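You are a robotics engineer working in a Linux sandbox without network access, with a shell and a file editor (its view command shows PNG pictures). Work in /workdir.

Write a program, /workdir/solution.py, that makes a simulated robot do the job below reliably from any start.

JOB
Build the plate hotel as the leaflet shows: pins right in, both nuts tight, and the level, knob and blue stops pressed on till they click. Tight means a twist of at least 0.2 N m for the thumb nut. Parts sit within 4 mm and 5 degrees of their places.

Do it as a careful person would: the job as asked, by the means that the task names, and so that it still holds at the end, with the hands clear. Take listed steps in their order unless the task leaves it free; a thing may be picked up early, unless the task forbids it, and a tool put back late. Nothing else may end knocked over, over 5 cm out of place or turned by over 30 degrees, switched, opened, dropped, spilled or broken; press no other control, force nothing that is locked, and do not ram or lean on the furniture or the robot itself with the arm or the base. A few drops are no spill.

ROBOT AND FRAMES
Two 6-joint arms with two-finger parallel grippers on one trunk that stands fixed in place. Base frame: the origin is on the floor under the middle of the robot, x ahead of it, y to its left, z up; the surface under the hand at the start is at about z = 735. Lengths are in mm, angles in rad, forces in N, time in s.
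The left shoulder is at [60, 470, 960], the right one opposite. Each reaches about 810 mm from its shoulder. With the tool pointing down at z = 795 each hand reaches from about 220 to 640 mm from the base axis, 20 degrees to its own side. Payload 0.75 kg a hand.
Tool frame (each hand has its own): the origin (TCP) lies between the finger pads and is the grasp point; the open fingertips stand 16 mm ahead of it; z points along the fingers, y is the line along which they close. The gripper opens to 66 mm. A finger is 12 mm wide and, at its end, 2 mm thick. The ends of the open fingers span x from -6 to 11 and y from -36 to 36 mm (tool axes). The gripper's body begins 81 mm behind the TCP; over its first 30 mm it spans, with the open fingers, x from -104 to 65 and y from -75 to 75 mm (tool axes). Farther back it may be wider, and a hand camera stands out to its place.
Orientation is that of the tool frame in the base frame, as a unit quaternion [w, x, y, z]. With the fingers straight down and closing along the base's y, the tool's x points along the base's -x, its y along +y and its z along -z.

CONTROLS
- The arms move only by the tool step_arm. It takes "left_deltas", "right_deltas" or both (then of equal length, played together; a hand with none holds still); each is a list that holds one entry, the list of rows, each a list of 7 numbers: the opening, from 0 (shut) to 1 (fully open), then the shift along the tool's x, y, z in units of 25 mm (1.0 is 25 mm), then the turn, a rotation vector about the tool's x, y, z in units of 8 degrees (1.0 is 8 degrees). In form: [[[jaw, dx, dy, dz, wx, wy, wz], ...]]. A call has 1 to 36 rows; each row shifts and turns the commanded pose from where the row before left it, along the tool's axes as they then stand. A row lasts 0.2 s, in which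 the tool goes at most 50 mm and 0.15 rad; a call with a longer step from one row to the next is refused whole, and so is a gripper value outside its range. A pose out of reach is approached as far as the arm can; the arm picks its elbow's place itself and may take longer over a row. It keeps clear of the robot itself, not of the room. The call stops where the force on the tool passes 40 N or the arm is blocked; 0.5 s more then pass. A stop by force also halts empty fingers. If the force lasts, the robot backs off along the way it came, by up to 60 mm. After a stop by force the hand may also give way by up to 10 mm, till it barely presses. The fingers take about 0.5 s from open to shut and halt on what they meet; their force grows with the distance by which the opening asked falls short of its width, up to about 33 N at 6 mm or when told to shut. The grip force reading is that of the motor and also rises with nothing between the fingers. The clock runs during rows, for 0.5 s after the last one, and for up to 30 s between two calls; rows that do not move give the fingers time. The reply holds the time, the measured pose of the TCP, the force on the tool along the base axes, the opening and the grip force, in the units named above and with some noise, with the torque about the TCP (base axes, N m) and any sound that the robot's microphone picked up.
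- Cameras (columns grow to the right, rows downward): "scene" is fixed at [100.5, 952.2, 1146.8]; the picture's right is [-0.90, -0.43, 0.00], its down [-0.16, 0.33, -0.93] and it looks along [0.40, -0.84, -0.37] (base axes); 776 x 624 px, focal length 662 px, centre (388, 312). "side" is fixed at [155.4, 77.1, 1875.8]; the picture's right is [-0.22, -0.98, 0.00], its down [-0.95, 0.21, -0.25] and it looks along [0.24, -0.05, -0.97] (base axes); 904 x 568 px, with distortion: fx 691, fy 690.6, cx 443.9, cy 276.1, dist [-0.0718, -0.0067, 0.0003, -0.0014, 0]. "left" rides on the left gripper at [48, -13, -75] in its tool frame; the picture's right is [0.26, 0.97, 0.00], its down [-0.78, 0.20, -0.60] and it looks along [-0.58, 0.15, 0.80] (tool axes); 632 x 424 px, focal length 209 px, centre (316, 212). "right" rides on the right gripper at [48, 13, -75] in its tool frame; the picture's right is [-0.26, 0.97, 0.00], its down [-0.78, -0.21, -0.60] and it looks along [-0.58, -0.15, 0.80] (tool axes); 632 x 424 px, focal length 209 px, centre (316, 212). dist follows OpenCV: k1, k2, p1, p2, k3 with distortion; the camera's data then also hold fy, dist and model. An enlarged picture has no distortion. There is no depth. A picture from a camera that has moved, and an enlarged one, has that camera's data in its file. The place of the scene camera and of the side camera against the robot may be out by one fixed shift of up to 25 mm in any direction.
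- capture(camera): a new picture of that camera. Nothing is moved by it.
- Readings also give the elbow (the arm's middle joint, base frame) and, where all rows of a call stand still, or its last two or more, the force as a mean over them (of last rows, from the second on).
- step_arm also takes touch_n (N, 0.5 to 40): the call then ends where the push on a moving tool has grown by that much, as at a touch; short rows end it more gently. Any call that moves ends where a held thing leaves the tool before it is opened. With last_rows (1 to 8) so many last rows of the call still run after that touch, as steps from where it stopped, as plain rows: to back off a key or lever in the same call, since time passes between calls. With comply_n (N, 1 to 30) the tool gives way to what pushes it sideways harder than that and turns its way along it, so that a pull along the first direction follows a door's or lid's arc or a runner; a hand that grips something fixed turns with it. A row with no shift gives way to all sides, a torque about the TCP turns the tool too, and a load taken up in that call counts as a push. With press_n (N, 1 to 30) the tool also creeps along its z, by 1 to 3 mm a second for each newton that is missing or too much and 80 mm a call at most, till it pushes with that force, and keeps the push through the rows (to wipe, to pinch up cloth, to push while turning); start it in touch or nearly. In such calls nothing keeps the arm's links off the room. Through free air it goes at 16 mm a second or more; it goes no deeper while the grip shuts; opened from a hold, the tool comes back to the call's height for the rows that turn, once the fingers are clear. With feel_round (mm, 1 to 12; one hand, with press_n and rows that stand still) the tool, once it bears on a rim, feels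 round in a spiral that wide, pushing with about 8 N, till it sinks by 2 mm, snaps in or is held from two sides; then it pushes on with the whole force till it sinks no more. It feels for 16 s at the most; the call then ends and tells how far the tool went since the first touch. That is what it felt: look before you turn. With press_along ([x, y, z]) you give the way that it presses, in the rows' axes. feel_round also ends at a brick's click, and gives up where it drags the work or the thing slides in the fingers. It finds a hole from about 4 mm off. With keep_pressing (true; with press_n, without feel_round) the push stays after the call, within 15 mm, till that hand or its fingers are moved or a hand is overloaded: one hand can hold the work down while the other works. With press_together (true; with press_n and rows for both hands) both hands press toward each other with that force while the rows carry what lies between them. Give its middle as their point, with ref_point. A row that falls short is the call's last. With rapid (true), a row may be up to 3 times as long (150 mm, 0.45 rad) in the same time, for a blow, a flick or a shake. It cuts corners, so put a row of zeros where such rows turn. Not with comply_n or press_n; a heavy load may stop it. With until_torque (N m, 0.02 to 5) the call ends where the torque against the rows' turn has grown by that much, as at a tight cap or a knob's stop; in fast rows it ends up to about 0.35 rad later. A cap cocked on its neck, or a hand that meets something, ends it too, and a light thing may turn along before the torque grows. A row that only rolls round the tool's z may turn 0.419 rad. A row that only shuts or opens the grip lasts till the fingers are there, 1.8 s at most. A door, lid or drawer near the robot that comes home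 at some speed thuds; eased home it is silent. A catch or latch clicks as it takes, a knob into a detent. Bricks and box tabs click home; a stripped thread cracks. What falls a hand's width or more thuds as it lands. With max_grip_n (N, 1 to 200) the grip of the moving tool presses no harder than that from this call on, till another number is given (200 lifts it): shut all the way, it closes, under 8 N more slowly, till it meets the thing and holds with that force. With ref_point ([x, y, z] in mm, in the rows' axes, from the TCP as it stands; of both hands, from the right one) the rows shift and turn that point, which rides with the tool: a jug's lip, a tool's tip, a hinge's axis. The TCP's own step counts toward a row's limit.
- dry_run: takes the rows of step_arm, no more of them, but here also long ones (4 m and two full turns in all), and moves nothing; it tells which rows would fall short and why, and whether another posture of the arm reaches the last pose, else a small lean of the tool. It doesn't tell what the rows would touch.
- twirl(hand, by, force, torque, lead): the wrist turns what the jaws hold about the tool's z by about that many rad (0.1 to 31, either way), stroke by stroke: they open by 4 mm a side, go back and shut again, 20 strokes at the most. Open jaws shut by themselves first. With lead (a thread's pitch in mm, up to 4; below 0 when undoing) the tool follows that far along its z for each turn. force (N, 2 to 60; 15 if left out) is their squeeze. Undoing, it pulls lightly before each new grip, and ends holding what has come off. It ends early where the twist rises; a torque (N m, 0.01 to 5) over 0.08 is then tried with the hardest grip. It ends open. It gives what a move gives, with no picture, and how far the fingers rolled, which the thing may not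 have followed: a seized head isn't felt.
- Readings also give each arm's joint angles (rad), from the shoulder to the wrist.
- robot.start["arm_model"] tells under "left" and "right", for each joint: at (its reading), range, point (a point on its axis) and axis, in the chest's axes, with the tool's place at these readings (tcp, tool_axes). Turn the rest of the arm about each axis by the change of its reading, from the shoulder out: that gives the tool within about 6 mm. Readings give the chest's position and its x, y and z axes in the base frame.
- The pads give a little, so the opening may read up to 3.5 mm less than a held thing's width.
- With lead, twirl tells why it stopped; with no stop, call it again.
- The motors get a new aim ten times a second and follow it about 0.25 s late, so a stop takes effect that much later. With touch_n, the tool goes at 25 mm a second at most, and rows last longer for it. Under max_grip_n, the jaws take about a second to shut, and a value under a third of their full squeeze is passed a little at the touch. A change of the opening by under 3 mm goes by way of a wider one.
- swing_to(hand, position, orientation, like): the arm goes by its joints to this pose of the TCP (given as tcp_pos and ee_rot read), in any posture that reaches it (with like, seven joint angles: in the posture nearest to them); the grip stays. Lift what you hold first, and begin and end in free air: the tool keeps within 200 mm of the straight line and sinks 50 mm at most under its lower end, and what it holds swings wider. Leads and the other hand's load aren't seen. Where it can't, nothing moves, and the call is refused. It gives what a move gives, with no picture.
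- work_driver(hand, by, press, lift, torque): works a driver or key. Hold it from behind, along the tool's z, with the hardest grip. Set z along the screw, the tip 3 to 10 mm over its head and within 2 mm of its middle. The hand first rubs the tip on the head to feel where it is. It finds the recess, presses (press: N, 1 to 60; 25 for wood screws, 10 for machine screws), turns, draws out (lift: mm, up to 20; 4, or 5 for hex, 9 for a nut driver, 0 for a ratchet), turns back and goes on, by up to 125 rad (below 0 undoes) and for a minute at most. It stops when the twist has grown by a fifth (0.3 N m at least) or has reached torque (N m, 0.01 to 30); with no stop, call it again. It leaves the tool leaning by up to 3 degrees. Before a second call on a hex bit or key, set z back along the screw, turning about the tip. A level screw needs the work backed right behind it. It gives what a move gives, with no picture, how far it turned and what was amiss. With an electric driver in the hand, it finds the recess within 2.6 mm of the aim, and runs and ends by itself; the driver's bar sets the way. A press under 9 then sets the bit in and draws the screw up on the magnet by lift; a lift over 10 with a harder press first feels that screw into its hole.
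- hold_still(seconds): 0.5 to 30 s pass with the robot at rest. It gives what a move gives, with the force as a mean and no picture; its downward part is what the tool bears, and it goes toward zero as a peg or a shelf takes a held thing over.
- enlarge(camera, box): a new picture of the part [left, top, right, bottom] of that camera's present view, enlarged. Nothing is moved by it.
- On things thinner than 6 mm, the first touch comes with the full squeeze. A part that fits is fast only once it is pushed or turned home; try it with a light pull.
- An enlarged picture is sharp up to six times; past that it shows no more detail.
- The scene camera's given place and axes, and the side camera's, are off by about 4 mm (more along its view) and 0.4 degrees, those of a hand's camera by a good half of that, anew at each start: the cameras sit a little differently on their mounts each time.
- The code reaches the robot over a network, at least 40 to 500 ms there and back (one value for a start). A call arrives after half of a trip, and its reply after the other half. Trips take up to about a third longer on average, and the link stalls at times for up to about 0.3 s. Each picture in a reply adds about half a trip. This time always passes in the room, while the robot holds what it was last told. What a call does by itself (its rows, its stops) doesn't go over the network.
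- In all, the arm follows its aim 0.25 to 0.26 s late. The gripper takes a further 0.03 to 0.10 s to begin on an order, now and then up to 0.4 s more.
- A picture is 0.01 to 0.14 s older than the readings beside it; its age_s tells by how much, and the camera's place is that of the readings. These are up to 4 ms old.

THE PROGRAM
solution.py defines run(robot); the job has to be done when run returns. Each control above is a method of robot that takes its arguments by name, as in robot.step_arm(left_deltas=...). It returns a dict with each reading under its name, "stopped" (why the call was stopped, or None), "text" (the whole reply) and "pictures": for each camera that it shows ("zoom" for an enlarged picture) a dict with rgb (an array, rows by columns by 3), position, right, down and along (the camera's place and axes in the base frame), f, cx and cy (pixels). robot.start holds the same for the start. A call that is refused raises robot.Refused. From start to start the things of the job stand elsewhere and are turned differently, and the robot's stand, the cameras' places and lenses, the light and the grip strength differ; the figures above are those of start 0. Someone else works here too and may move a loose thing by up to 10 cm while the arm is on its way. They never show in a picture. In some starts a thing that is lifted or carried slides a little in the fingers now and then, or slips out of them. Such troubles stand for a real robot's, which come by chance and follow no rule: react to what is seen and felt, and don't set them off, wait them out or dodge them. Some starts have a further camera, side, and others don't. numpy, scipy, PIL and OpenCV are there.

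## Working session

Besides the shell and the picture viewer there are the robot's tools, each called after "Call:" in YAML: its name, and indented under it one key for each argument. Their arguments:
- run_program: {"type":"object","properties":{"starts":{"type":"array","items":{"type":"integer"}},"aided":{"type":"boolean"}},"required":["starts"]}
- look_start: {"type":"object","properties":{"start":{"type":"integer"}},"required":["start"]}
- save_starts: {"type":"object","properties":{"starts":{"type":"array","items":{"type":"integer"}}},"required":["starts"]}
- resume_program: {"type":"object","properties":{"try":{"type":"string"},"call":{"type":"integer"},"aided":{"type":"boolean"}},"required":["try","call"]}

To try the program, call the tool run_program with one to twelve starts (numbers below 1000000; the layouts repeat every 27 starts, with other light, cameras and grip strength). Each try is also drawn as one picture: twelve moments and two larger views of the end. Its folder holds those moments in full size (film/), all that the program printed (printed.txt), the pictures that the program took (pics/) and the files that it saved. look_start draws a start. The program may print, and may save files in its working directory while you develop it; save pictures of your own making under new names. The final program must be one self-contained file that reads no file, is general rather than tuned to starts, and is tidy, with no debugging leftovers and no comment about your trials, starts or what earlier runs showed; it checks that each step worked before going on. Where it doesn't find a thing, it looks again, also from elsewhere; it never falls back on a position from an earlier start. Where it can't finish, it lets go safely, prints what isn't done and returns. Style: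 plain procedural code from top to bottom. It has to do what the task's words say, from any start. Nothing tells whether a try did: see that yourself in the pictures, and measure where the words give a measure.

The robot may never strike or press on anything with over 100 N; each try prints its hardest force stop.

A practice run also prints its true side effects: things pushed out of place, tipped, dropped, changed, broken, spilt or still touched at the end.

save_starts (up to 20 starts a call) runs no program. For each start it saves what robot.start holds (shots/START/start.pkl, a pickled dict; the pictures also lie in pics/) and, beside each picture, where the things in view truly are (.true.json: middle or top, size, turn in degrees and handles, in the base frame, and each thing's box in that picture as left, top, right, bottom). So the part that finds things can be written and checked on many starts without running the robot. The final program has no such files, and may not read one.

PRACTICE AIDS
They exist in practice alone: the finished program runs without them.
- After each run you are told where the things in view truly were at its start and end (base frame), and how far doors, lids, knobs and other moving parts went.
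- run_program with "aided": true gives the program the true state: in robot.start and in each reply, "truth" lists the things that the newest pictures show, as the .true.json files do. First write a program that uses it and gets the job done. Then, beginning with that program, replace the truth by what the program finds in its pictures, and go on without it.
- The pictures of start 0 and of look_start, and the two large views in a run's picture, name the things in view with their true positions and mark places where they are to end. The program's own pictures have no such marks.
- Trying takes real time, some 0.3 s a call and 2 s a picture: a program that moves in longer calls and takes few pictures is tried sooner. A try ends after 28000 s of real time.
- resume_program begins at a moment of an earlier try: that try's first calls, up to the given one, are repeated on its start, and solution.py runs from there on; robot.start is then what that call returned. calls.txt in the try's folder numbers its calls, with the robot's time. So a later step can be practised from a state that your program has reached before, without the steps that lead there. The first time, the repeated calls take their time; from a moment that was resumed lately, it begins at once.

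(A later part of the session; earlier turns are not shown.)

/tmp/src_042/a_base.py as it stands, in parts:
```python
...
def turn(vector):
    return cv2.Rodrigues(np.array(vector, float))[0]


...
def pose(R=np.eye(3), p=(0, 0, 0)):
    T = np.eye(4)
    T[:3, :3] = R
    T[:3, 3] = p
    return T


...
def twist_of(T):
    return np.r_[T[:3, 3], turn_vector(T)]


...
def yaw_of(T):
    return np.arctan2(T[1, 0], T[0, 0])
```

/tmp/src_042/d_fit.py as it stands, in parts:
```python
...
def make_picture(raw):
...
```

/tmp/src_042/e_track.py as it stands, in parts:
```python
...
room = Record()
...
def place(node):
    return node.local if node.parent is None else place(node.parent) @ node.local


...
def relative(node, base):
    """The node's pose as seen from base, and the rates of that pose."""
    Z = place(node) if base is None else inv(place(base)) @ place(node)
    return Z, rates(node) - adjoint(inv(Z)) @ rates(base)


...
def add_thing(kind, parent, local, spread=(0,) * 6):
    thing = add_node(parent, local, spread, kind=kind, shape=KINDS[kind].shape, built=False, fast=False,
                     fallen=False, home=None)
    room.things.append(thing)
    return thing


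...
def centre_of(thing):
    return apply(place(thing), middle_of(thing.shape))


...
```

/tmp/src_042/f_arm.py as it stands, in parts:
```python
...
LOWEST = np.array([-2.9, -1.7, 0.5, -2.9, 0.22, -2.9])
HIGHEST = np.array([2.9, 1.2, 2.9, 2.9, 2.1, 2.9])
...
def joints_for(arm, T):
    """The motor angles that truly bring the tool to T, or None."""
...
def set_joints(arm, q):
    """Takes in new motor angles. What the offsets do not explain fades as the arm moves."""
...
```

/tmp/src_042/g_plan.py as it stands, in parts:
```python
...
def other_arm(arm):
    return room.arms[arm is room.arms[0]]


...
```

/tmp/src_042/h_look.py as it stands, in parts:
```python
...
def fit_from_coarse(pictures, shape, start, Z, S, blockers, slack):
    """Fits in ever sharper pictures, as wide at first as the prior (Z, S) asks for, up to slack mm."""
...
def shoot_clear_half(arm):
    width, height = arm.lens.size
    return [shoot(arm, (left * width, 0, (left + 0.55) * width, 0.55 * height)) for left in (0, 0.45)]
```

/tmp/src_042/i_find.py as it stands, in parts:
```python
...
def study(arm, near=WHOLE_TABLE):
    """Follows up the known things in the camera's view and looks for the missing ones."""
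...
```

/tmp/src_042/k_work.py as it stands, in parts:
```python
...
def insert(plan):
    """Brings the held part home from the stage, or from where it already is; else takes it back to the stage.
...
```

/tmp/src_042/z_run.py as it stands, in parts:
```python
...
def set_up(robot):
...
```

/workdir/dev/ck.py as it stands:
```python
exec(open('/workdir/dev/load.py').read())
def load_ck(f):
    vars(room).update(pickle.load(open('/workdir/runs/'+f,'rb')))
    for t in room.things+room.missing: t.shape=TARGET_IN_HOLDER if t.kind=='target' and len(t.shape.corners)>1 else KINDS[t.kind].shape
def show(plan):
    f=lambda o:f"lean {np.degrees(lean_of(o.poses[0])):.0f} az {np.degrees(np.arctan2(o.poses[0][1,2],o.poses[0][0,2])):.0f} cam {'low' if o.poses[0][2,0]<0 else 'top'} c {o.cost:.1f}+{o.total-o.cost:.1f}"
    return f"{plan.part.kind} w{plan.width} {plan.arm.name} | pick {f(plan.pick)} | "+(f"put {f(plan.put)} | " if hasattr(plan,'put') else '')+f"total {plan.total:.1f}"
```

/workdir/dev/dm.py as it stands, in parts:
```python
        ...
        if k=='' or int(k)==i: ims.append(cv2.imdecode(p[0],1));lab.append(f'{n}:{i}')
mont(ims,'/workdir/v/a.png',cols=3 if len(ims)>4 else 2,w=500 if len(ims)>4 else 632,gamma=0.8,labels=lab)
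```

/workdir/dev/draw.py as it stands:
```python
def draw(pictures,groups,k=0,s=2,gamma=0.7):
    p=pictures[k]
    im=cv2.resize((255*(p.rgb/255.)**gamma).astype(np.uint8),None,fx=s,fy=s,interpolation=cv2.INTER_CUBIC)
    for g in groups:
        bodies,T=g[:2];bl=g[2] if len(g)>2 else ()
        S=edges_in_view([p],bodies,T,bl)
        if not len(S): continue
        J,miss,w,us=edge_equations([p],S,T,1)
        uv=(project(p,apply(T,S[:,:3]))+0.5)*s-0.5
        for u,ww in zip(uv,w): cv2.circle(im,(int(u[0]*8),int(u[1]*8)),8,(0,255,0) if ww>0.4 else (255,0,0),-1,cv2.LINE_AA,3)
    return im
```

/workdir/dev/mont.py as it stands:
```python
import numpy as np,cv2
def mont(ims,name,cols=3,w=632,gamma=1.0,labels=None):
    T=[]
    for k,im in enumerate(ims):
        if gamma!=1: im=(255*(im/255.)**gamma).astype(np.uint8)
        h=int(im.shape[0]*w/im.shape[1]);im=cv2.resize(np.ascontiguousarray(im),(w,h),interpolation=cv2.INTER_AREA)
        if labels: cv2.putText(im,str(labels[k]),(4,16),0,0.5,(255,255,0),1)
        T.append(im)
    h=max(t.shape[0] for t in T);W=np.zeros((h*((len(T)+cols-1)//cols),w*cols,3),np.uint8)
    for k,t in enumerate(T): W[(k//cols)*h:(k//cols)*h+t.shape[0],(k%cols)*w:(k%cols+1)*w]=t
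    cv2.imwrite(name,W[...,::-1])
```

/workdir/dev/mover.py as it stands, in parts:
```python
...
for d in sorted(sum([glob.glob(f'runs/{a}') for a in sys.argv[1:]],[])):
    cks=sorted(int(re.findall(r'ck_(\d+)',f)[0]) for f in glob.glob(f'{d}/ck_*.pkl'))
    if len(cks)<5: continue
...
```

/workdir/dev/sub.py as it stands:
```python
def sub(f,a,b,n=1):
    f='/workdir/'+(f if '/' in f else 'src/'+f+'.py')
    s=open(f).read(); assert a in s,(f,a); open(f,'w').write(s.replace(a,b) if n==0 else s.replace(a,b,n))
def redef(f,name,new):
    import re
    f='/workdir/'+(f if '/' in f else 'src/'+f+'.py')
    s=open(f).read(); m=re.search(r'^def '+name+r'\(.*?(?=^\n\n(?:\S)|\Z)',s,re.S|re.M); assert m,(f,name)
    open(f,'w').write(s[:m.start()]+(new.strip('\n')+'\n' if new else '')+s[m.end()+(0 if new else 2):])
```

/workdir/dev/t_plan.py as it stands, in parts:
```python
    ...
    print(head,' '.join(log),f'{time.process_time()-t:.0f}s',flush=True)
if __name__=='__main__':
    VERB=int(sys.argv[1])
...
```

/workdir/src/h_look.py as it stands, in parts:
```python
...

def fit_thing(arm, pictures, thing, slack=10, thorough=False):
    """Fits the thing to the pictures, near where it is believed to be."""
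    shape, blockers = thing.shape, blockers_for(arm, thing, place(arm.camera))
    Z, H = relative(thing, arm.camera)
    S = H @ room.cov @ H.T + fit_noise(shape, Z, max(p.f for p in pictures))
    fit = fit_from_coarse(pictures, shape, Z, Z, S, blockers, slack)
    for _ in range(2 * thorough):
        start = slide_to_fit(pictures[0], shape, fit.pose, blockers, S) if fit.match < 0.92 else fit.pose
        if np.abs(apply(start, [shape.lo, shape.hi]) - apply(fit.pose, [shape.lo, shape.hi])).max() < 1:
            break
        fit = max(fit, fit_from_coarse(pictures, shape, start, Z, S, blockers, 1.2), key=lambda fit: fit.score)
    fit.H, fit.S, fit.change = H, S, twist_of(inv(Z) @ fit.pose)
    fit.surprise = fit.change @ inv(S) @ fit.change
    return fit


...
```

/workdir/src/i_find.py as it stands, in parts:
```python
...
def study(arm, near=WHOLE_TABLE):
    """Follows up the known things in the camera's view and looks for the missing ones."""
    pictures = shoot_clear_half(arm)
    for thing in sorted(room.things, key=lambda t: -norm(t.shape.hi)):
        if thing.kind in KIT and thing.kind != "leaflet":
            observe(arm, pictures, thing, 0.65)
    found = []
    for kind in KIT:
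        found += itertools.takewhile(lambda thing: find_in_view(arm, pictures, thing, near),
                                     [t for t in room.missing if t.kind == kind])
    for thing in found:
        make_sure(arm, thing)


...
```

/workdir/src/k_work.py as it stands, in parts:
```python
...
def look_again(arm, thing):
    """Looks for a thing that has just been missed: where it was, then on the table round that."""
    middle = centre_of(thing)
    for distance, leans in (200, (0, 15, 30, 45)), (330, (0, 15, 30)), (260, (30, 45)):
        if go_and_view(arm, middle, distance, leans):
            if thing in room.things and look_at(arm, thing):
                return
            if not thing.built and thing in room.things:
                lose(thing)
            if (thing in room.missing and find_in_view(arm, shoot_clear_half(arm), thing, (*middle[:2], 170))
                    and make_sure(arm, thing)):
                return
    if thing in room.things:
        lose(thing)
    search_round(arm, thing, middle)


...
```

```bash
cd /workdir; sed -n 1,45p runs/044_start105/log.txt | cut -c1-200; cat > /tmp/a.py <<'E'
exec(open('/workdir/dev/ck.py').read())
np.set_printoptions(precision=2,suppress=True,linewidth=200)
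load_ck('044_start105/ck_76.pkl')
for t in room.things: print(t.kind,centre_of(t).round(),round(np.degrees(yaw_of(place(t)))))
print([t.kind for t in room.missing])
for a in room.arms:
    print(a.name,'off',np.degrees(a.offsets),'sd',np.degrees(np.sqrt(np.diag(room.cov[a.slot,a.slot]))))
    print(' tool',twist_of(a.tool.local),' cam',twist_of(inv(a.mount)@a.tool.local@a.camera.local)*[1,1,1,57,57,57])
E
python /tmp/a.py; cat src/f_arm.py | sed -n 1,110p
```

```text
[1 4]    follow r  14 miss [ 1.7  0.1 -1.2] 
[2 6]    follow l  4 miss [ 0.6  0.1 -3.7] 
[4 6]   study missing ['nest', 'nest', 'nest', 'nest', 'bar', 'pin', 'pin', 'stop', 'stop', 'post', 'nut']
[5 17]    follow l  5 miss [ 0.5 -0.2  1.9] 
[7 17]   study missing ['nest', 'nest', 'pin', 'stop', 'stop', 'post', 'nut']
[8 24]    follow l  6 miss [ 0.1 -0.5 -1.4] 
[10 24]   study missing ['nest', 'nest', 'pin', 'stop', 'post']
[11 31]    follow l  14 miss [-1.4  0.9  0.4] 
[13 31]   study missing ['nest', 'nest', 'pin', 'post']
[14 39]    follow l  23 miss [-0.8 -0.9  0.4] 
[16 39]   study missing ['nest', 'nest', 'pin', 'post']
[17 46]    follow l  19 miss [-4.  -0.2  0.1] 
[18 50]    follow r  13 miss [-2.1  1.   0.2] 
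[20 50]   study missing ['nest', 'nest', 'pin']
[21 54]    follow r  5 miss [ 2.  -0.9  1.4] 
[23 54]   study missing ['nest', 'pin']
[24 60]    follow r  7 miss [-1.2  0.1  0.3] 
[26 60]   study missing ['nest', 'pin']
[27 65]    follow r  14 miss [1.5 0.5 0.3] 
[29 65]   study missing ['nest', 'pin']
[30 73]    follow r  23 miss [1.4 0.9 0. ] 
[32 73]   study missing ['nest', 'pin']
[33 80]     follow r  16 miss [-2.   0.8  6.3] 
[35 80]    study missing ['nest', 'pin']
[36 84]     follow r  9 miss [ 2.3  0.  -1. ] 
[38 84]    study missing ['nest', 'pin']
[39 89]     follow r  7 miss [-1.4 -0.7 -2. ] 
[41 89]    study missing ['nest', 'pin']
[42 95]     follow r  13 miss [-2.7 -1.8  2.5] 
[44 95]    study missing ['nest']
[45 100]     follow r  11 miss [ 1.3 -0.5 -1.6] 
[47 100]    study missing ['nest']
[48 104]     follow r  10 miss [0.2 1.1 0.3] 
[50 104]    study missing ['nest']
[51 110]     follow r  14 miss [ 1.4  1.7 -1. ] 
[52 115]     follow l  21 miss [-0.2  0.   1.7] 
[54 115]    study missing ['nest']
[55 119]     follow l  9 miss [ 1.3  1.3 -0.3] 
[57 119]    study missing ['nest']
[58 123]     follow l  7 miss [ 0.7  0.5 -1.3] 
[60 123]    study missing ['nest']
[61 127]     follow l  13 miss [ 0.1 -0.6  0.5] 
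[63 127]    study missing ['nest']
[64 132]     follow l  11 miss [0.5 1.9 2.4] 
[66 132]    study missing ['nest']
stand [-65.  -3. 833.] 0
foot [401.  20. 762.] -90
leaflet [687. 245. 867.] -87
upright [ 412. -298.  747.] 180
upright [433. 329. 746.] 0
target [ 529. -356.  769.] 32
knob [521. 450. 749.] -6
level [679. 517. 744.] -1
stop [540. 268. 744.] 12
stop [545. 354. 744.] 1
nut [543. 215. 744.] 0
nest [298. 319. 755.] -86
nest [294. 497. 755.] -18
bar [224.  25. 746.] 111
pin [321. 228. 743.] -64
stop [ 688. -218.  744.] 0
nut [ 614. -156.  744.] 0
stop [ 599. -265.  744.] -2
post [ 470. -453.  764.] 123
nest [ 271. -469.  755.] 23
pin [ 210. -166.  743.] -92
nest [ 269. -275.  755.] 83
[]
left off [ 0.81  0.05 -0.   -1.95 -0.15  0.89] sd [0.19 0.19 0.2  0.08 0.15 0.15]
 tool [-0.   -0.01 -0.   -0.   -0.   -0.  ]  cam [-0.83  0.88  2.16  0.07 -0.08  0.15]
right off [ 1.03 -2.89 -0.28 -1.87  1.29 -0.37] sd [0.23 0.35 0.5  0.14 0.33 0.21]
 tool [-1.01 -1.99  1.75  0.01  0.    0.01]  cam [-0.83  0.17  0.22 -0.13 -0.84 -0.05]
# ---------------------------------------------------------------- the arms
# q holds the six joint angles as the motors read them. The soft joints trail their command
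# by a sag and by the friction band, so the command runs that much ahead of the path.

UPPER_ARM, FOREARM, WRIST, BEND, OPEN = 305.85, 300.0, 199.75, 0.19596, 66.0
LOWEST = np.array([-2.9, -1.7, 0.5, -2.9, 0.22, -2.9])
HIGHEST = np.array([2.9, 1.2, 2.9, 2.9, 2.1, 2.9])
STIFFNESS = np.array([72, 240, 210, 30, 130, 9]) * 1e3
WANDER = np.array([1.0, 1.0, 1.0, 2.5, 2.0, 2.5]) / 1e3


def link_poses(arm, q):
    s = arm.side
    upper = pose(rot_z(s * q[0]) @ rot_y(q[1] + BEND), (60, -470 * s, 960))
    fore = upper @ pose(rot_y(q[2] - BEND), (0, 0, UPPER_ARM))
    wrist = fore @ pose(rot_z(s * q[3]) @ rot_y(q[4]) @ rot_z(s * q[5]), (0, 0, FOREARM))
    return upper, fore, wrist @ shift(0, 0, WRIST)


def tool_pose(arm, q):
    return link_poses(arm, q)[2]


def jacobian(arm, q):
    """The tool's twist, in its own frame, for a turn of each joint."""
    upper, fore, tool = [inv(tool_pose(arm, q)) @ T for T in link_poses(arm, q)]
    s = arm.side
    axes = np.array([s * upper[:3, :3] @ rot_y(-q[1] - BEND) @ EZ, upper[:3, 1], fore[:3, 1], s * fore[:3, 2],
                     rot_z(-s * q[5]) @ EY, s * EZ])
    points = np.array([upper[:3, 3], upper[:3, 3], fore[:3, 3]] + [-WRIST * EZ] * 3)
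    return np.c_[np.cross(points, axes), axes].T


def joints_for(arm, T):
    """The motor angles that truly bring the tool to T, or None."""
    s, T = arm.side, inv(place(arm.parent)) @ T @ inv(arm.tool.local)
    wrist = T[:3, 3] - WRIST * T[:3, 2] - (60, -470 * s, 960)
    fold = (wrist @ wrist - UPPER_ARM ** 2 - FOREARM ** 2) / (2 * UPPER_ARM * FOREARM)
    if abs(fold) > 1:
        return None
    heading, elbow = np.arctan2(wrist[1], wrist[0]), np.arccos(fold)
    pitch = np.arctan2(norm(wrist[:2]), wrist[2]) - np.arctan2(FOREARM * sin(elbow), UPPER_ARM + FOREARM * fold)
    M = (rot_z(heading) @ rot_y(pitch + elbow)).T @ T[:3, :3]
    q = np.array([s * heading, pitch - BEND, elbow + BEND, s * np.arctan2(M[1, 2], M[0, 2]),
                  np.arccos(np.clip(M[2, 2], -1, 1)), s * np.arctan2(M[2, 1], -M[2, 0])]) - arm.offsets
    return q if (q > LOWEST).all() and (q < HIGHEST).all() else None


def true_pose(arm, q):
    return place(arm.parent) @ tool_pose(arm, q + arm.offsets) @ arm.tool.local


def set_joints(arm, q):
    """Takes in new motor angles. What the offsets do not explain fades as the arm moves."""
    step = twist_of(inv(tool_pose(arm, arm.q)) @ tool_pose(arm, q))
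    kept = np.exp(-norm(step[:3]) / 200 - norm(step[3:]) / 0.8)
    arm.q, arm.basis, arm.local = q, jacobian(arm, q + arm.offsets), tool_pose(arm, q + arm.offsets)
    arm.tool.local = blend(np.eye(4), arm.tool.local, kept)
    noise = (arm.basis * WANDER ** 2) @ arm.basis.T + np.diag([0.2] * 3 + [0] * 3)
    loosen(arm.tool, (1 - kept ** 2) * noise, kept)


def read_joints(arm, reply):
    """The joint readings, refined by the finer reading of the tool's position."""
    q = np.delete(reply[arm.name + "_joint angles"], 2)
    miss = apply(inv(tool_pose(arm, q)), reply[arm.name + "_tcp_pos"])
    J = jacobian(arm, q)[:3]
    return q + J.T @ np.linalg.solve(J @ J.T + 100 * np.eye(3), miss)


def listen(reply):
    room.heard += reply["text"].partition("heard:")[2].partition("\n")[0]
    return reply


def take_reply(reply):
    for arm in room.arms:
        if arm.name + "_tcp_pos" in reply:
            set_joints(arm, read_joints(arm, reply))
            arm.width = float(reply[arm.name + "_grip_width"])
    return listen(reply)


def sag_and_band(q):
    """By how much the command has to lead the joints to bear the arm's weight, and to overcome friction."""
    load = 8.1 * sin(q[1] + BEND) + 4.8 * sin(q[1] + q[2])
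    return np.array([[0, -2.3 * load, -7.5, 0, 0, 0], [1.9, 4 + abs(load), 5, 3, 2, 2.5]]) / 1e3


def stand_easy(arm):
    """Takes it that the command just bears the arm where it is."""
    arm.goal, arm.strain, arm.aim = arm.q, np.zeros(6), arm.q + sag_and_band(arm.q)[0]


def add_arm(name, stand, start):
    base = add_node(stand, np.eye(4), [1.5, 1.5, 1.5, 0.002, 0.002, 0.002])
    arm = add_node(base, np.eye(4), [0.015, 0.02, 0.025, 0.05, 0.06, 0.06], name=name, offsets=np.zeros(6),
                   side=-1 if name == "left" else 1, width=OPEN, jaw=OPEN)
    arm.q = read_joints(arm, start)
    stand_easy(arm)
    arm.tool = add_node(arm, np.eye(4), [0.8, 0.8, 0.5, 0.003, 0.003, 0.003])
    arm.mount = inv(tool_pose(arm, arm.q)) @ make_picture(start["pictures"][name]).pose
    arm.camera = add_node(arm.tool, arm.mount, [2.5, 2.5, 2.5, 0.005, 0.005, 0.005])
    set_joints(arm, arm.q)
    return arm


def steps_between(arm, a, b, length, angle):
    """Joint angles from a (left out) to b, in steps that move the tool no more than that."""
    count = 1
```

```bash
cd /workdir; ls -t dev | head -50 | tr '\n' ' '; head -8 runs/044_start105/calls.txt | cut -c1-200; cat runs/044_start105/pics/003_zoom.json | head -c 700; ls runs/044_start105/pics | head -12 | tr '\n' ' '; grep -l "class.*Replay\|calls.txt" dev/*
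```

```text
x_shift.py x_tip.py cmp_fall.py slips.py dm.py mover.py t_cal.py stat.py seq.py snaps.py harness.py t_plan.py x_drop3.py ck.py pm.py ev.sh t_way.py t_fall2.py load.py mv.py t_fall.py dumps.py x_drop2.py x_drop.py sh.sh lg.sh sub.py tp.py allplan.sh extra.py replay.py plan_pic.py t_find.py dims2.py lag.py plot.py ov.py mk.sh x_survey.py t_col.py build.py models0.py top.py dims.py err3.pkl obs_hand.pkl geo3.py errfit.py geo2.py geo1.py 1 4.5 s step_arm
2 6.1 s step_arm
3 6.2 s enlarge
4 6.4 s enlarge
5 16.6 s step_arm
6 16.8 s enlarge
7 17.0 s enlarge
8 24.5 s step_arm
000_left.json 000_left.png 000_right.json 000_right.png 000_scene.json 000_scene.png 000_side.json 000_side.png 004_zoom.json 004_zoom.png 005_zoom.json 005_zoom.png cat: runs/044_start105/pics/003_zoom.json: No such file or directory
```

```bash
cd /workdir; cat dev/replay.py | head -70; cat dev/t_cal.py; cat dev/load.py
```

```text
exec(open('dev/dims2.py').read());exec(open('dev/plan_pic.py').read())
def load_pics(run,ns,name=None):
    """sets the arm's joints from the pictures' read poses"""
    pics=[]
    for n in ns:
        f=glob.glob(f'runs/{run}/pics/{n:03d}_*.png')[0][:-4];pics.append(make_picture(rawpic(f)))
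    best=None
    for arm in room.arms:
        if name and arm.name!=name: continue
        fake=Record(side=arm.side,parent=Record(parent=None,local=np.eye(4)),tool=Record(local=np.eye(4)),offsets=np.zeros(6))
        lo,hi=LOWEST.copy(),HIGHEST.copy();LOWEST[:]-=.3;HIGHEST[:]+=.3
        q=joints_for(fake,pics[0].pose@inv(arm.mount));LOWEST[:],HIGHEST[:]=lo,hi
        if q is not None and (best is None or awkwardness(q)<best[0]): best=awkwardness(q),arm,q
    set_joints(best[1],best[2]);return best[1],pics
def overlay(arm,p,s=1,things=None):
    c=place(arm.camera)
    return draw([p],[([(t.shape,np.eye(4))],inv(c)@place(t),blockers_for(arm,t,c)) for t in things or room.things if t.kind not in('stand','unseen')],s=s,gamma=1)
exec(open('/workdir/dev/ck.py').read())
cal=calibrate_camera
out={}
for s in sys.argv[2:]:
  st=pickle.load(open(f'shots/{s}/start.pkl','rb'))
  calibrate_camera=lambda a,p:None
  set_up(Record(start=st))
  for a in room.arms:
    p=make_picture(st['pictures'][a.name]);Z,H=relative(a.tool,a.camera)
    S=H@room.cov@H.T+np.diag(np.square([0.15, 0.15, 0.2, 0.001, 0.001, 0.001]));B=finger_bodies(np.eye(4),a.width)
    t=time.time();f0=fit_pose([p],B,Z,S,(),(10, 8, 6, 4, 3, 2, 1.4, 1.4));t=time.time()-t
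    fs=[fit_pose([p],B,shift(d)@Z,S,(),(8,6,4,3,2,1.4,1.4),Z) for d in itertools.product((-3.5,0,3.5),repeat=3)]
    fb=max(fs,key=lambda f:f.score)
    d=lambda f:(twist_of(Z@inv(f.pose))*[1,1,1,57,57,57]).round(1)
    tip=lambda f:apply(f.pose,PAD)
    n=sum(norm(tip(f)-tip(fb))<0.5 for f in fs)
    print(s,a.name[0],f'f {p.f:.0f} now {f0.match:.2f} {f0.score:.0f} best {fb.match:.2f} {fb.score:.0f} n {n} diff {norm(tip(f0)-tip(fb)):.1f}',d(fb),flush=True)
    out[s,a.name]=fb.pose
pickle.dump(out,open(f'/tmp/cal{sys.argv[1]}.pkl','wb'))
import sys,glob,pickle,time,json,os
sys.path.insert(0,'/workdir/dev')
for _f in sorted(glob.glob('/workdir/src/*.py')): exec(compile(open(_f).read(),_f,'exec'))
exec(open('/workdir/dev/draw.py').read())
from mont import mont
np.set_printoptions(precision=2,suppress=True,linewidth=200)
def wrap(a): return (a + pi) % (2 * pi) - pi
```

```bash
cd /workdir; cat > dev/t_survey.py <<'E'
"""Replays the survey of a run from its pictures: python dev/t_survey.py run [verbose] [last call]"""
exec(open('/workdir/dev/ck.py').read())
import re
def rawp(f):
    j=json.load(open(f[:-4]+'.json'));j=j.get('camera',j) if isinstance(j.get('camera'),dict) else j
    return dict(j,rgb=cv2.imread(f)[...,::-1])
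def replay(run,verbose=1,last=None,hook=None):
    D=f'/workdir/runs/{run}/';log=open(D+'log.txt').read().split('\n')
    end=int(next(re.match(r'\[(\d+)',l)[1] for l in log if 'SURVEY' in l))
    ck=pickle.load(open(sorted(glob.glob(D+'ck_*.pkl'),key=lambda f:int(re.findall(r'ck_(\d+)',f)[0]))[0],'rb'))
    start=dict(pictures={n:rawp(D+f'pics/000_{n}.png') for n in('left','right')})
    for a in ck['arms']:
        fake=Record(side=a.side,parent=Record(parent=None,local=np.eye(4)),tool=Record(local=np.eye(4)),offsets=np.zeros(6))
        T=make_picture(start['pictures'][a.name]).pose@inv(a.mount);q=joints_for(fake,T)
        start[a.name+'_joint angles']=np.insert(q,2,0);start[a.name+'_tcp_pos']=T[:3,3]
    set_up(Record(start=start));unseen=add_thing('unseen',None,np.eye(4))
    cal=lambda a:f"off {np.degrees(a.offsets).round(1)} cam {(twist_of(inv(a.mount)@a.camera.local)*[1,1,1,57,57,57]).round(1)}"
    if verbose:
        for a in room.arms: print(a.name,'f',round(a.lens.f,1),cal(a))
    name=None
    for l in log:
        m=re.match(r'\[(\d+) \d+\]\s+(follow (.)|study)',l)
        if not m: continue
        n=int(m[1])
        if n>(last or end): break
        if m[3]: name=m[3];continue
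        arm=room.arms[name=='r'];pics=[make_picture(rawp(D+f'pics/{k:03d}_zoom.png')) for k in(n,n+1)]
        fake=Record(side=arm.side,parent=Record(parent=None,local=np.eye(4)),tool=Record(local=np.eye(4)),offsets=np.zeros(6))
        lo,hi=LOWEST.copy(),HIGHEST.copy();LOWEST[:]-=.3;HIGHEST[:]+=.3
        q=joints_for(fake,pics[0].pose@inv(arm.mount));LOWEST[:],HIGHEST[:]=lo,hi
        o=other_arm(arm);set_joints(o,np.array([-0.25,-0.6,1.9,0,1.3,0]));set_joints(arm,q)
        globals()['shoot_clear_half']=lambda a:pics
        room.call=n;room.notes=[]
        study(arm)
        if hook: hook(arm,pics,n)
        if verbose: print(n,name,cal(arm),'\n     ',' '.join(room.notes))
_ft=fit_thing;_last=[None]
def fit_thing(*a,**k):
    _last[0]=_ft(*a,**k);return _last[0]
_ob=observe
def observe(arm,p,t,*a):
    r=_ob(arm,p,t,*a);f=_last[0]
    if r is not None: room.notes.append(f"{t.kind[:4]}{'' if r else '!'}:{f.match:.2f}/{f.count}/{f.surprise:.0f}")
    return r
_fv=find_in_view;_co=correct;_chg=[0]
def correct(H,S,change,cov):
    _chg[0]=change@inv(S)@change;_co(H,S,change,cov)
def find_in_view(arm,p,t,*a):
    r=_fv(arm,p,t,*a)
    if r: room.notes.append(f"+{t.kind[:4]}{centre_of(t)[:2].round()}/{_chg[0]:.0f}")
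    return r
if __name__=='__main__' and len(sys.argv)>1 and sys.argv[0].endswith('t_survey.py'):
    replay(sys.argv[1],1,int(sys.argv[2]) if len(sys.argv)>2 else None)
E
cat runs/044_start105/pics/004_zoom.json | head -c 500; time python dev/t_survey.py 044_start105 50 | cut -c1-330
```

```text
{"position": [382.7, 186.1, 1148.2], "right": [0.0108, 0.9924, -0.123], "down": [0.7838, 0.068, 0.6172], "along": [0.6209, -0.103, -0.7771], "f": 380.8, "cx": 575.0, "cy": 385.8, "age_s": 0.095}left f 209.3 off [-0.  0.  0. -0.  0.  0.] cam [-0.9  0.7  2.4 -0.1 -0.1  0.1]
right f 209.3 off [ 0.  0.  0.  0.  0. -0.] cam [-0.5  0.4 -2.3  0.2  0.1 -0. ]
4 l off [ 0.  -0.1  0.  -1.9  0.5 -0.8] cam [-0.9  0.7  2.4 -0.1 -0.1  0.1] 
      +foot[404.  26.]/1 +leaf[693. 247.]/0 +upri[ 411. -293.]/0 +upri[439. 337.]/2 +targ[ 523. -352.]/2 +knob[530. 458.]/1 +stop[544. 274.]/0 +stop[551. 360.]/0 +nut[548. 221.]/0Traceback (most recent call last):
  File "/workdir/dev/t_survey.py", line 53, in <module>
    replay(sys.argv[1],1,int(sys.argv[2]) if len(sys.argv)>2 else None)
    ~~~~~~^^^^^^^^^^^^^^^^^^^^^^^^^^^^^^^^^^^^^^^^^^^^^^^^^^^^^^^^^^^^^
  File "/workdir/dev/t_survey.py", line 27, in replay
    arm=room.arms[name=='r'];pics=[make_picture(rawp(D+f'pics/{k:03d}_zoom.png')) for k in(n,n+1)]
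                                                ~~~~^^^^^^^^^^^^^^^^^^^^^^^^^^^^
  File "/workdir/dev/t_survey.py", line 5, in rawp
    j=json.load(open(f[:-4]+'.json'));j=j.get('camera',j) if isinstance(j.get('camera'),dict) else j
                ~~~~^^^^^^^^^^^^^^^^
FileNotFoundError: [Errno 2] No such file or directory: '/workdir/runs/044_start105/pics/007_zoom.json'

real	0m9.288s
user	0m12.715s
sys	0m0.200s
```

```bash
cd /workdir; ls runs/044_start105/pics/*.png | xargs -n1 basename | head -44 | tr '\n' ' '; head -32 runs/044_start105/calls.txt | tr '\n' ';'
```

```text
000_left.png 000_right.png 000_scene.png 000_side.png 004_zoom.png 005_zoom.png 008_zoom.png 009_zoom.png 012_zoom.png 013_zoom.png 016_zoom.png 017_zoom.png 020_zoom.png 021_zoom.png 025_zoom.png 026_zoom.png 029_zoom.png 030_zoom.png 033_zoom.png 034_zoom.png 037_zoom.png 038_zoom.png 041_zoom.png 042_zoom.png 045_zoom.png 046_zoom.png 048_zoom.png 049_zoom.png 052_zoom.png 053_zoom.png 056_zoom.png 057_zoom.png 060_zoom.png 061_zoom.png 063_zoom.png 064_zoom.png 068_zoom.png 069_zoom.png 072_zoom.png 073_zoom.png 075_zoom.png 076_zoom.png 079_zoom.png 080_zoom.png 1 4.5 s step_arm;2 6.1 s step_arm;3 6.2 s enlarge;4 6.4 s enlarge;5 16.6 s step_arm;6 16.8 s enlarge;7 17.0 s enlarge;8 24.5 s step_arm;9 24.6 s enlarge;10 24.8 s enlarge;11 31.1 s step_arm;12 31.2 s enlarge;13 31.4 s enlarge;14 39.3 s step_arm;15 39.5 s enlarge;16 39.6 s enlarge;17 46.1 s step_arm;18 49.6 s step_arm;19 49.7 s enlarge;20 49.9 s enlarge;21 54.1 s step_arm;22 54.2 s enlarge;23 54.4 s enlarge;24 59.6 s step_arm;25 59.8 s enlarge;26 59.9 s enlarge;27 65.1 s step_arm;28 65.2 s enlarge;29 65.3 s enlarge;30 73.2 s step_arm;31 73.3 s enlarge;32 73.5 s enlarge;xargs: basename: terminated by signal 13
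```

```bash
cd /workdir; python - <<'E'
s=open('dev/t_survey.py').read()
s=s.replace("def replay(run","""def pic_files(run):
    D=f'/workdir/runs/{run}/'
    calls=[int(l.split()[0]) for l in open(D+'calls.txt') if l.split()[3] in('capture','enlarge')]
    files=sorted((f for f in glob.glob(D+'pics/*.png') if not os.path.basename(f).startswith('000')),key=lambda f:int(os.path.basename(f).split('_')[0]))
    return dict(zip(calls,files))
def replay(run""")
s=s.replace("rawp(D+f'pics/{k:03d}_zoom.png')) for k in(n,n+1)]","rawp(files[k])) for k in(n-1,n)]").replace("    name=None\n","    name=None;files=pic_files(run)\n")
open('dev/t_survey.py','w').write(s)
E
time python dev/t_survey.py 044_start105 50 | cut -c1-330
```

```text
left f 209.3 off [-0.  0.  0. -0.  0.  0.] cam [-0.9  0.7  2.4 -0.1 -0.1  0.1]
right f 209.3 off [ 0.  0.  0.  0.  0. -0.] cam [-0.5  0.4 -2.3  0.2  0.1 -0. ]
4 l off [ 0.  -0.1  0.  -1.9  0.5 -0.8] cam [-0.9  0.7  2.4 -0.1 -0.1  0.1] 
      +foot[404.  26.]/1 +leaf[693. 247.]/0 +upri[ 411. -293.]/0 +upri[439. 337.]/2 +targ[ 523. -352.]/2 +knob[530. 458.]/1 +stop[544. 274.]/0 +stop[551. 360.]/0 +nut[548. 221.]/0
7 l off [ 0.3 -0.2  0.1 -2.1  0.1  0.7] cam [-0.9  0.7  2.4 -0.1 -0.1  0.1] 
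      upri:0.89/37/1 upri:0.83/205/1 foot:0.80/208/2 nut:1.00/31/0 stop:0.85/26/0 stop:0.88/26/0 +nest[300. 324.]/5 +nest[295. 503.]/3 +bar[230.  30.]/0 +pin[325. 233.]/1
10 l off [ 0.3 -0.2  0.1 -2.1 -0.   0.7] cam [-0.9  0.7  2.4 -0.  -0.1  0.1] 
      knob:0.97/34/0 nut:1.00/55/0 stop:1.00/47/2 stop:0.89/47/1 +stop[ 694. -212.]/1 +nut[ 620. -151.]/0
13 l off [ 0.1  0.3 -0.1 -2.  -0.1  0.7] cam [-0.9  0.8  2.3 -0.  -0.   0.2] 
      upri:0.73/121/2 foot:0.93/489/6 bar:0.84/102/1 targ:0.83/76/1 nut:0.86/22/0 +stop[ 605. -258.]/0
16 l off [ 0.2  0.4 -0.3 -2.  -0.2  0.9] cam [-0.8  0.8  2.3  0.1 -0.1  0.2] 
      upri:0.93/14/1 foot:0.90/421/2 nest:0.82/78/1 pin:0.92/85/1 nut:0.88/41/1 nut:1.00/47/0 stop:1.00/27/0 stop:0.96/23/0
20 r off [-0.  -1.7 -1.6  2.4  1.5  0.5] cam [-0.5  0.5 -2.3  0.2  0.1 -0. ] 
      upri!:0.37/267/8 upri!:0.47/217/21 foot!:0.55/327/2 nest!:0.29/97/2 targ!:0.46/158/10 knob!:0.09/45/0 nut!:0.23/26/0 nut!:0.06/31/0 stop!:0.54/26/0 stop!:0.08/25/0 stop!:0.39/23/1 stop!:0.04/27/0 +post[ 445. -413.]/5
23 r off [ 0.1 -1.3 -0.5 -0.8  1.1  0.3] cam [-0.5  0.5 -2.3  0.2  0.1 -0. ] 
      upri!:0.29/211/8 foot!:0.27/224/11 nest!:0.43/30/1 bar!:0.17/107/2 targ!:0.05/139/16 post:0.77/74/8 pin!:0.02/63/4 +nest[ 261. -453.]/24
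26 r off [-0.3  0.1 -1.8 -1.3  1.4 -1. ] cam [-0.5  0.5 -2.3  0.2  0.1 -0. ] 
      targ:0.78/147/7 nut!:0.46/48/11 stop:0.94/33/10 stop:1.00/42/1
29 r off [-0.3  0.1 -1.8 -1.3  1.4 -1. ] cam [-0.5  0.5 -2.3  0.2  0.1 -0. ] 
      upri!:0.36/113/15 foot!:0.16/500/19 nest!:0.21/91/5 bar!:0.09/46/1 pin!:0.20/44/8 nut!:0.13/38/0 nut!:0.27/74/10 stop!:0.25/16/0 stop!:0.22/18/1
32 r off [-0.3  0.1 -1.8 -1.3  1.4 -1. ] cam [-0.5  0.5 -2.3  0.2  0.1 -0. ] 
      upri!:0.41/34/7 foot!:0.78/452/68 targ!:0.32/50/2 nut!:0.02/42/0 stop!:0.00/22/0 stop!:0.00/25/0
35 r off [-0.3  0.1 -1.8 -1.3  1.4 -1. ] cam [-0.5  0.5 -2.3  0.2  0.1 -0. ] 
      nut!:0.00/25/0 stop!:0.09/43/2 stop!:0.13/55/0
38 r off [-0.3  0.1 -1.8 -1.3  1.4 -1. ] cam [-0.5  0.5 -2.3  0.2  0.1 -0. ] 
      upri!:0.20/46/1 foot!:0.36/83/20 nest!:0.90/360/87 post!:0.21/109/3
41 r off [ 0.1 -0.7 -1.2 -2.   1.7 -1. ] cam [-0.6  0.4 -2.3  0.1  0.2  0. ] 
      upri!:0.58/292/19 foot!:0.20/44/8 targ!:0.84/149/48 post:0.82/196/26
44 r off [ 0.6  0.7 -1.6 -3.2  1.  -0.4] cam [-0.7  0.4 -2.3  0.1  0.2  0. ] 
      upri:0.86/213/11 foot:0.83/181/32 nest!:0.42/179/7 bar:0.86/155/25 post:0.84/97/4 pin!:0.46/91/4 +nest[ 275. -278.]/19 +pin[ 218. -160.]/2
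47 r off [ 0.8  0.8 -1.9 -3.4  1.2 -0.2] cam [-0.8  0.4 -2.3  0.1  0.2  0. ] 
      nut:1.00/51/5 stop:1.00/43/2 stop:1.00/51/6
50 r off [ 1.2  1.  -2.  -3.8  1.   0.2] cam [-0.7  0.4 -2.3  0.1  0.2  0. ] 
      upri:0.90/73/8 foot!:0.84/380/67 targ:0.88/228/15 post:0.90/224/26 nut!:0.31/16/0 nut:1.00/43/5 stop:1.00/32/0 stop:1.00/37/0
real	0m39.622s
user	0m52.459s
sys	0m0.759s
```

```bash
cd /workdir; cat > /tmp/a.py <<'E'
sys_argv=None
exec(open('/workdir/dev/t_survey.py').read().split("if __name__")[0])
_st=study
def study(arm):
    if room.call==20:
        pics=shoot_clear_half(arm);c=place(arm.camera)
        ims=[draw([p],[([(t.shape,np.eye(4))],inv(c)@place(t),[]) for t in room.things if t.kind not in('stand','unseen')],s=1,gamma=0.8) for p in pics]
        ims=[i[0] if isinstance(i,list) else i for i in ims]
        cv2.imwrite('/workdir/v/a.png',np.hstack(ims))
        pickle.dump((dict(vars(room),robot=None),pics),open('/tmp/s105.pkl','wb'))
    _st(arm)
replay('044_start105',0,20)
E
python /tmp/a.py; cat dev/draw.py
```

```text
def draw(pictures,groups,k=0,s=2,gamma=0.7):
    p=pictures[k]
    im=cv2.resize((255*(p.rgb/255.)**gamma).astype(np.uint8),None,fx=s,fy=s,interpolation=cv2.INTER_CUBIC)
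    for g in groups:
        bodies,T=g[:2];bl=g[2] if len(g)>2 else ()
        S=edges_in_view([p],bodies,T,bl)
        if not len(S): continue
        J,miss,w,us=edge_equations([p],S,T,1)
        uv=(project(p,apply(T,S[:,:3]))+0.5)*s-0.5
        for u,ww in zip(uv,w): cv2.circle(im,(int(u[0]*8),int(u[1]*8)),8,(0,255,0) if ww>0.4 else (255,0,0),-1,cv2.LINE_AA,3)
    return im
```

View /workdir/v/a.png

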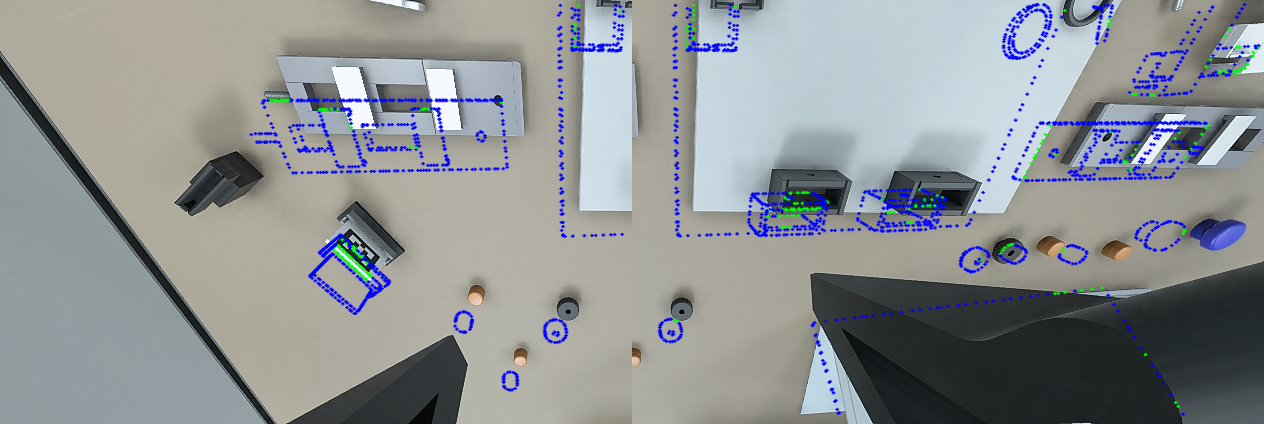

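```bash
cd /workdir; grep -n "observe(" src/*; cat > /tmp/e.py <<'E'
exec(open('/workdir/dev/sub.py').read())
sub('h_look','''def fit_thing(arm, pictures, thing, slack=10, thorough=False):
    """Fits the thing to the pictures, near where it is believed to be."""
''','''def fit_thing(arm, pictures, thing, slack=10, thorough=False, swings=(0,)):
    """Fits the thing to the pictures, near where it is believed to be, with the camera swung by these angles."""
''')
sub('h_look','''    fit = fit_from_coarse(pictures, shape, Z, Z, S, blockers, slack)
''','''    fit = max((fit_from_coarse(pictures, shape, pose(turn((a, b, 0))) @ Z, Z, S, blockers, slack)
               for a, b in itertools.product(swings, swings)), key=lambda fit: fit.score)
''')
redef('h_look','observe','''def observe(arm, pictures, thing):
    """Takes in where the thing is, if that is about where it is believed to be.

    While the camera's direction is little known, a large thing is sought some degrees to all sides.
    """
    H = relative(thing, arm.camera)[1][3:]
    wide = np.trace(H @ room.cov @ H.T) > 0.025 ** 2 and norm(thing.shape.hi) > 150
    fit = fit_thing(arm, pictures, thing, swings=np.linspace(-0.12, 0.12, 5) if wide else (0,))
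    if fit.count >= 12 and fit.match >= 0.65 and fit.surprise <= 40:
        correct(fit.H, fit.S, fit.change, fit.cov)
''')
sub('i_find','observe(arm, pictures, thing, 0.65)','observe(arm, pictures, thing)')
E
python /tmp/e.py; python - <<'E'
s=open('/workdir/dev/t_survey.py').read()
s=s.replace("r=_ob(arm,p,t,*a);f=_last[0]","r=_ob(arm,p,t,*a);f=_last[0];r=None if f.count<12 else f.match>=0.65 and f.surprise<=40")
open('/workdir/dev/t_survey.py','w').write(s)
E
time python dev/t_survey.py 044_start105 35 | cut -c1-330 | tail -12
```

```text
src/h_look.py:81:def observe(arm, pictures, thing, least=0.55):
src/i_find.py:218:            observe(arm, pictures, thing, 0.65)
20 r off [ 1.5  0.6 -0.3 -4.8 -0.5  0.1] cam [-0.4  0.4 -2.3  0.2  0.  -0. ] 
      upri:0.93/249/8 upri:0.91/198/3 foot:0.93/315/8 nest:0.78/45/1 targ:0.85/148/9 knob:0.91/53/2 nut:0.97/39/0 nut:1.00/29/2 stop:0.96/28/0 stop:1.00/26/0 stop:0.92/24/0 stop:0.96/27/0 +post[ 480. -456.]/4
23 r off [ 1.6  0.2  0.2 -4.9 -0.7  0.2] cam [-0.4  0.5 -2.3  0.2  0.  -0. ] 
      upri:0.83/228/1 foot:0.89/186/4 bar:0.99/109/1 targ:0.80/132/1 post:0.93/55/1 +nest[ 279. -277.]/2 +nest[ 283. -472.]/1
26 r off [ 1.7  0.2  0.1 -4.9 -0.6  0.3] cam [-0.4  0.5 -2.2  0.2  0.  -0. ] 
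      targ:0.95/146/1 nut:1.00/48/1 stop:1.00/33/1 stop:1.00/42/1
29 r off [ 1.7  0.2 -0.1 -5.1 -0.5  0.4] cam [-0.6  0.7 -2.3  0.4  0.1 -0. ] 
      upri:0.95/20/0 upri:0.71/24/4 foot:0.92/496/10 bar:0.89/18/1 pin:0.89/36/1 nut:0.79/34/0 nut:0.97/76/0
32 r off [ 1.6  0.4 -0.3 -5.  -0.4  0.3] cam [-0.7  0.6 -2.3  0.3  0.1 -0. ] 
      upri:0.97/30/1 foot:0.88/453/8 nest:0.80/102/3 bar:1.00/16/1 targ:0.72/32/1 nut:0.93/44/1 stop:0.86/22/0 stop:0.96/23/0
35 r off [ 1.6  0.4 -0.3 -5.  -0.4  0.3] cam [-0.7  0.6 -2.3  0.3  0.1 -0. ] 
      stop:1.00/45/0 stop:1.00/53/0
real	0m29.849s
user	0m40.602s
sys	0m0.527s
```

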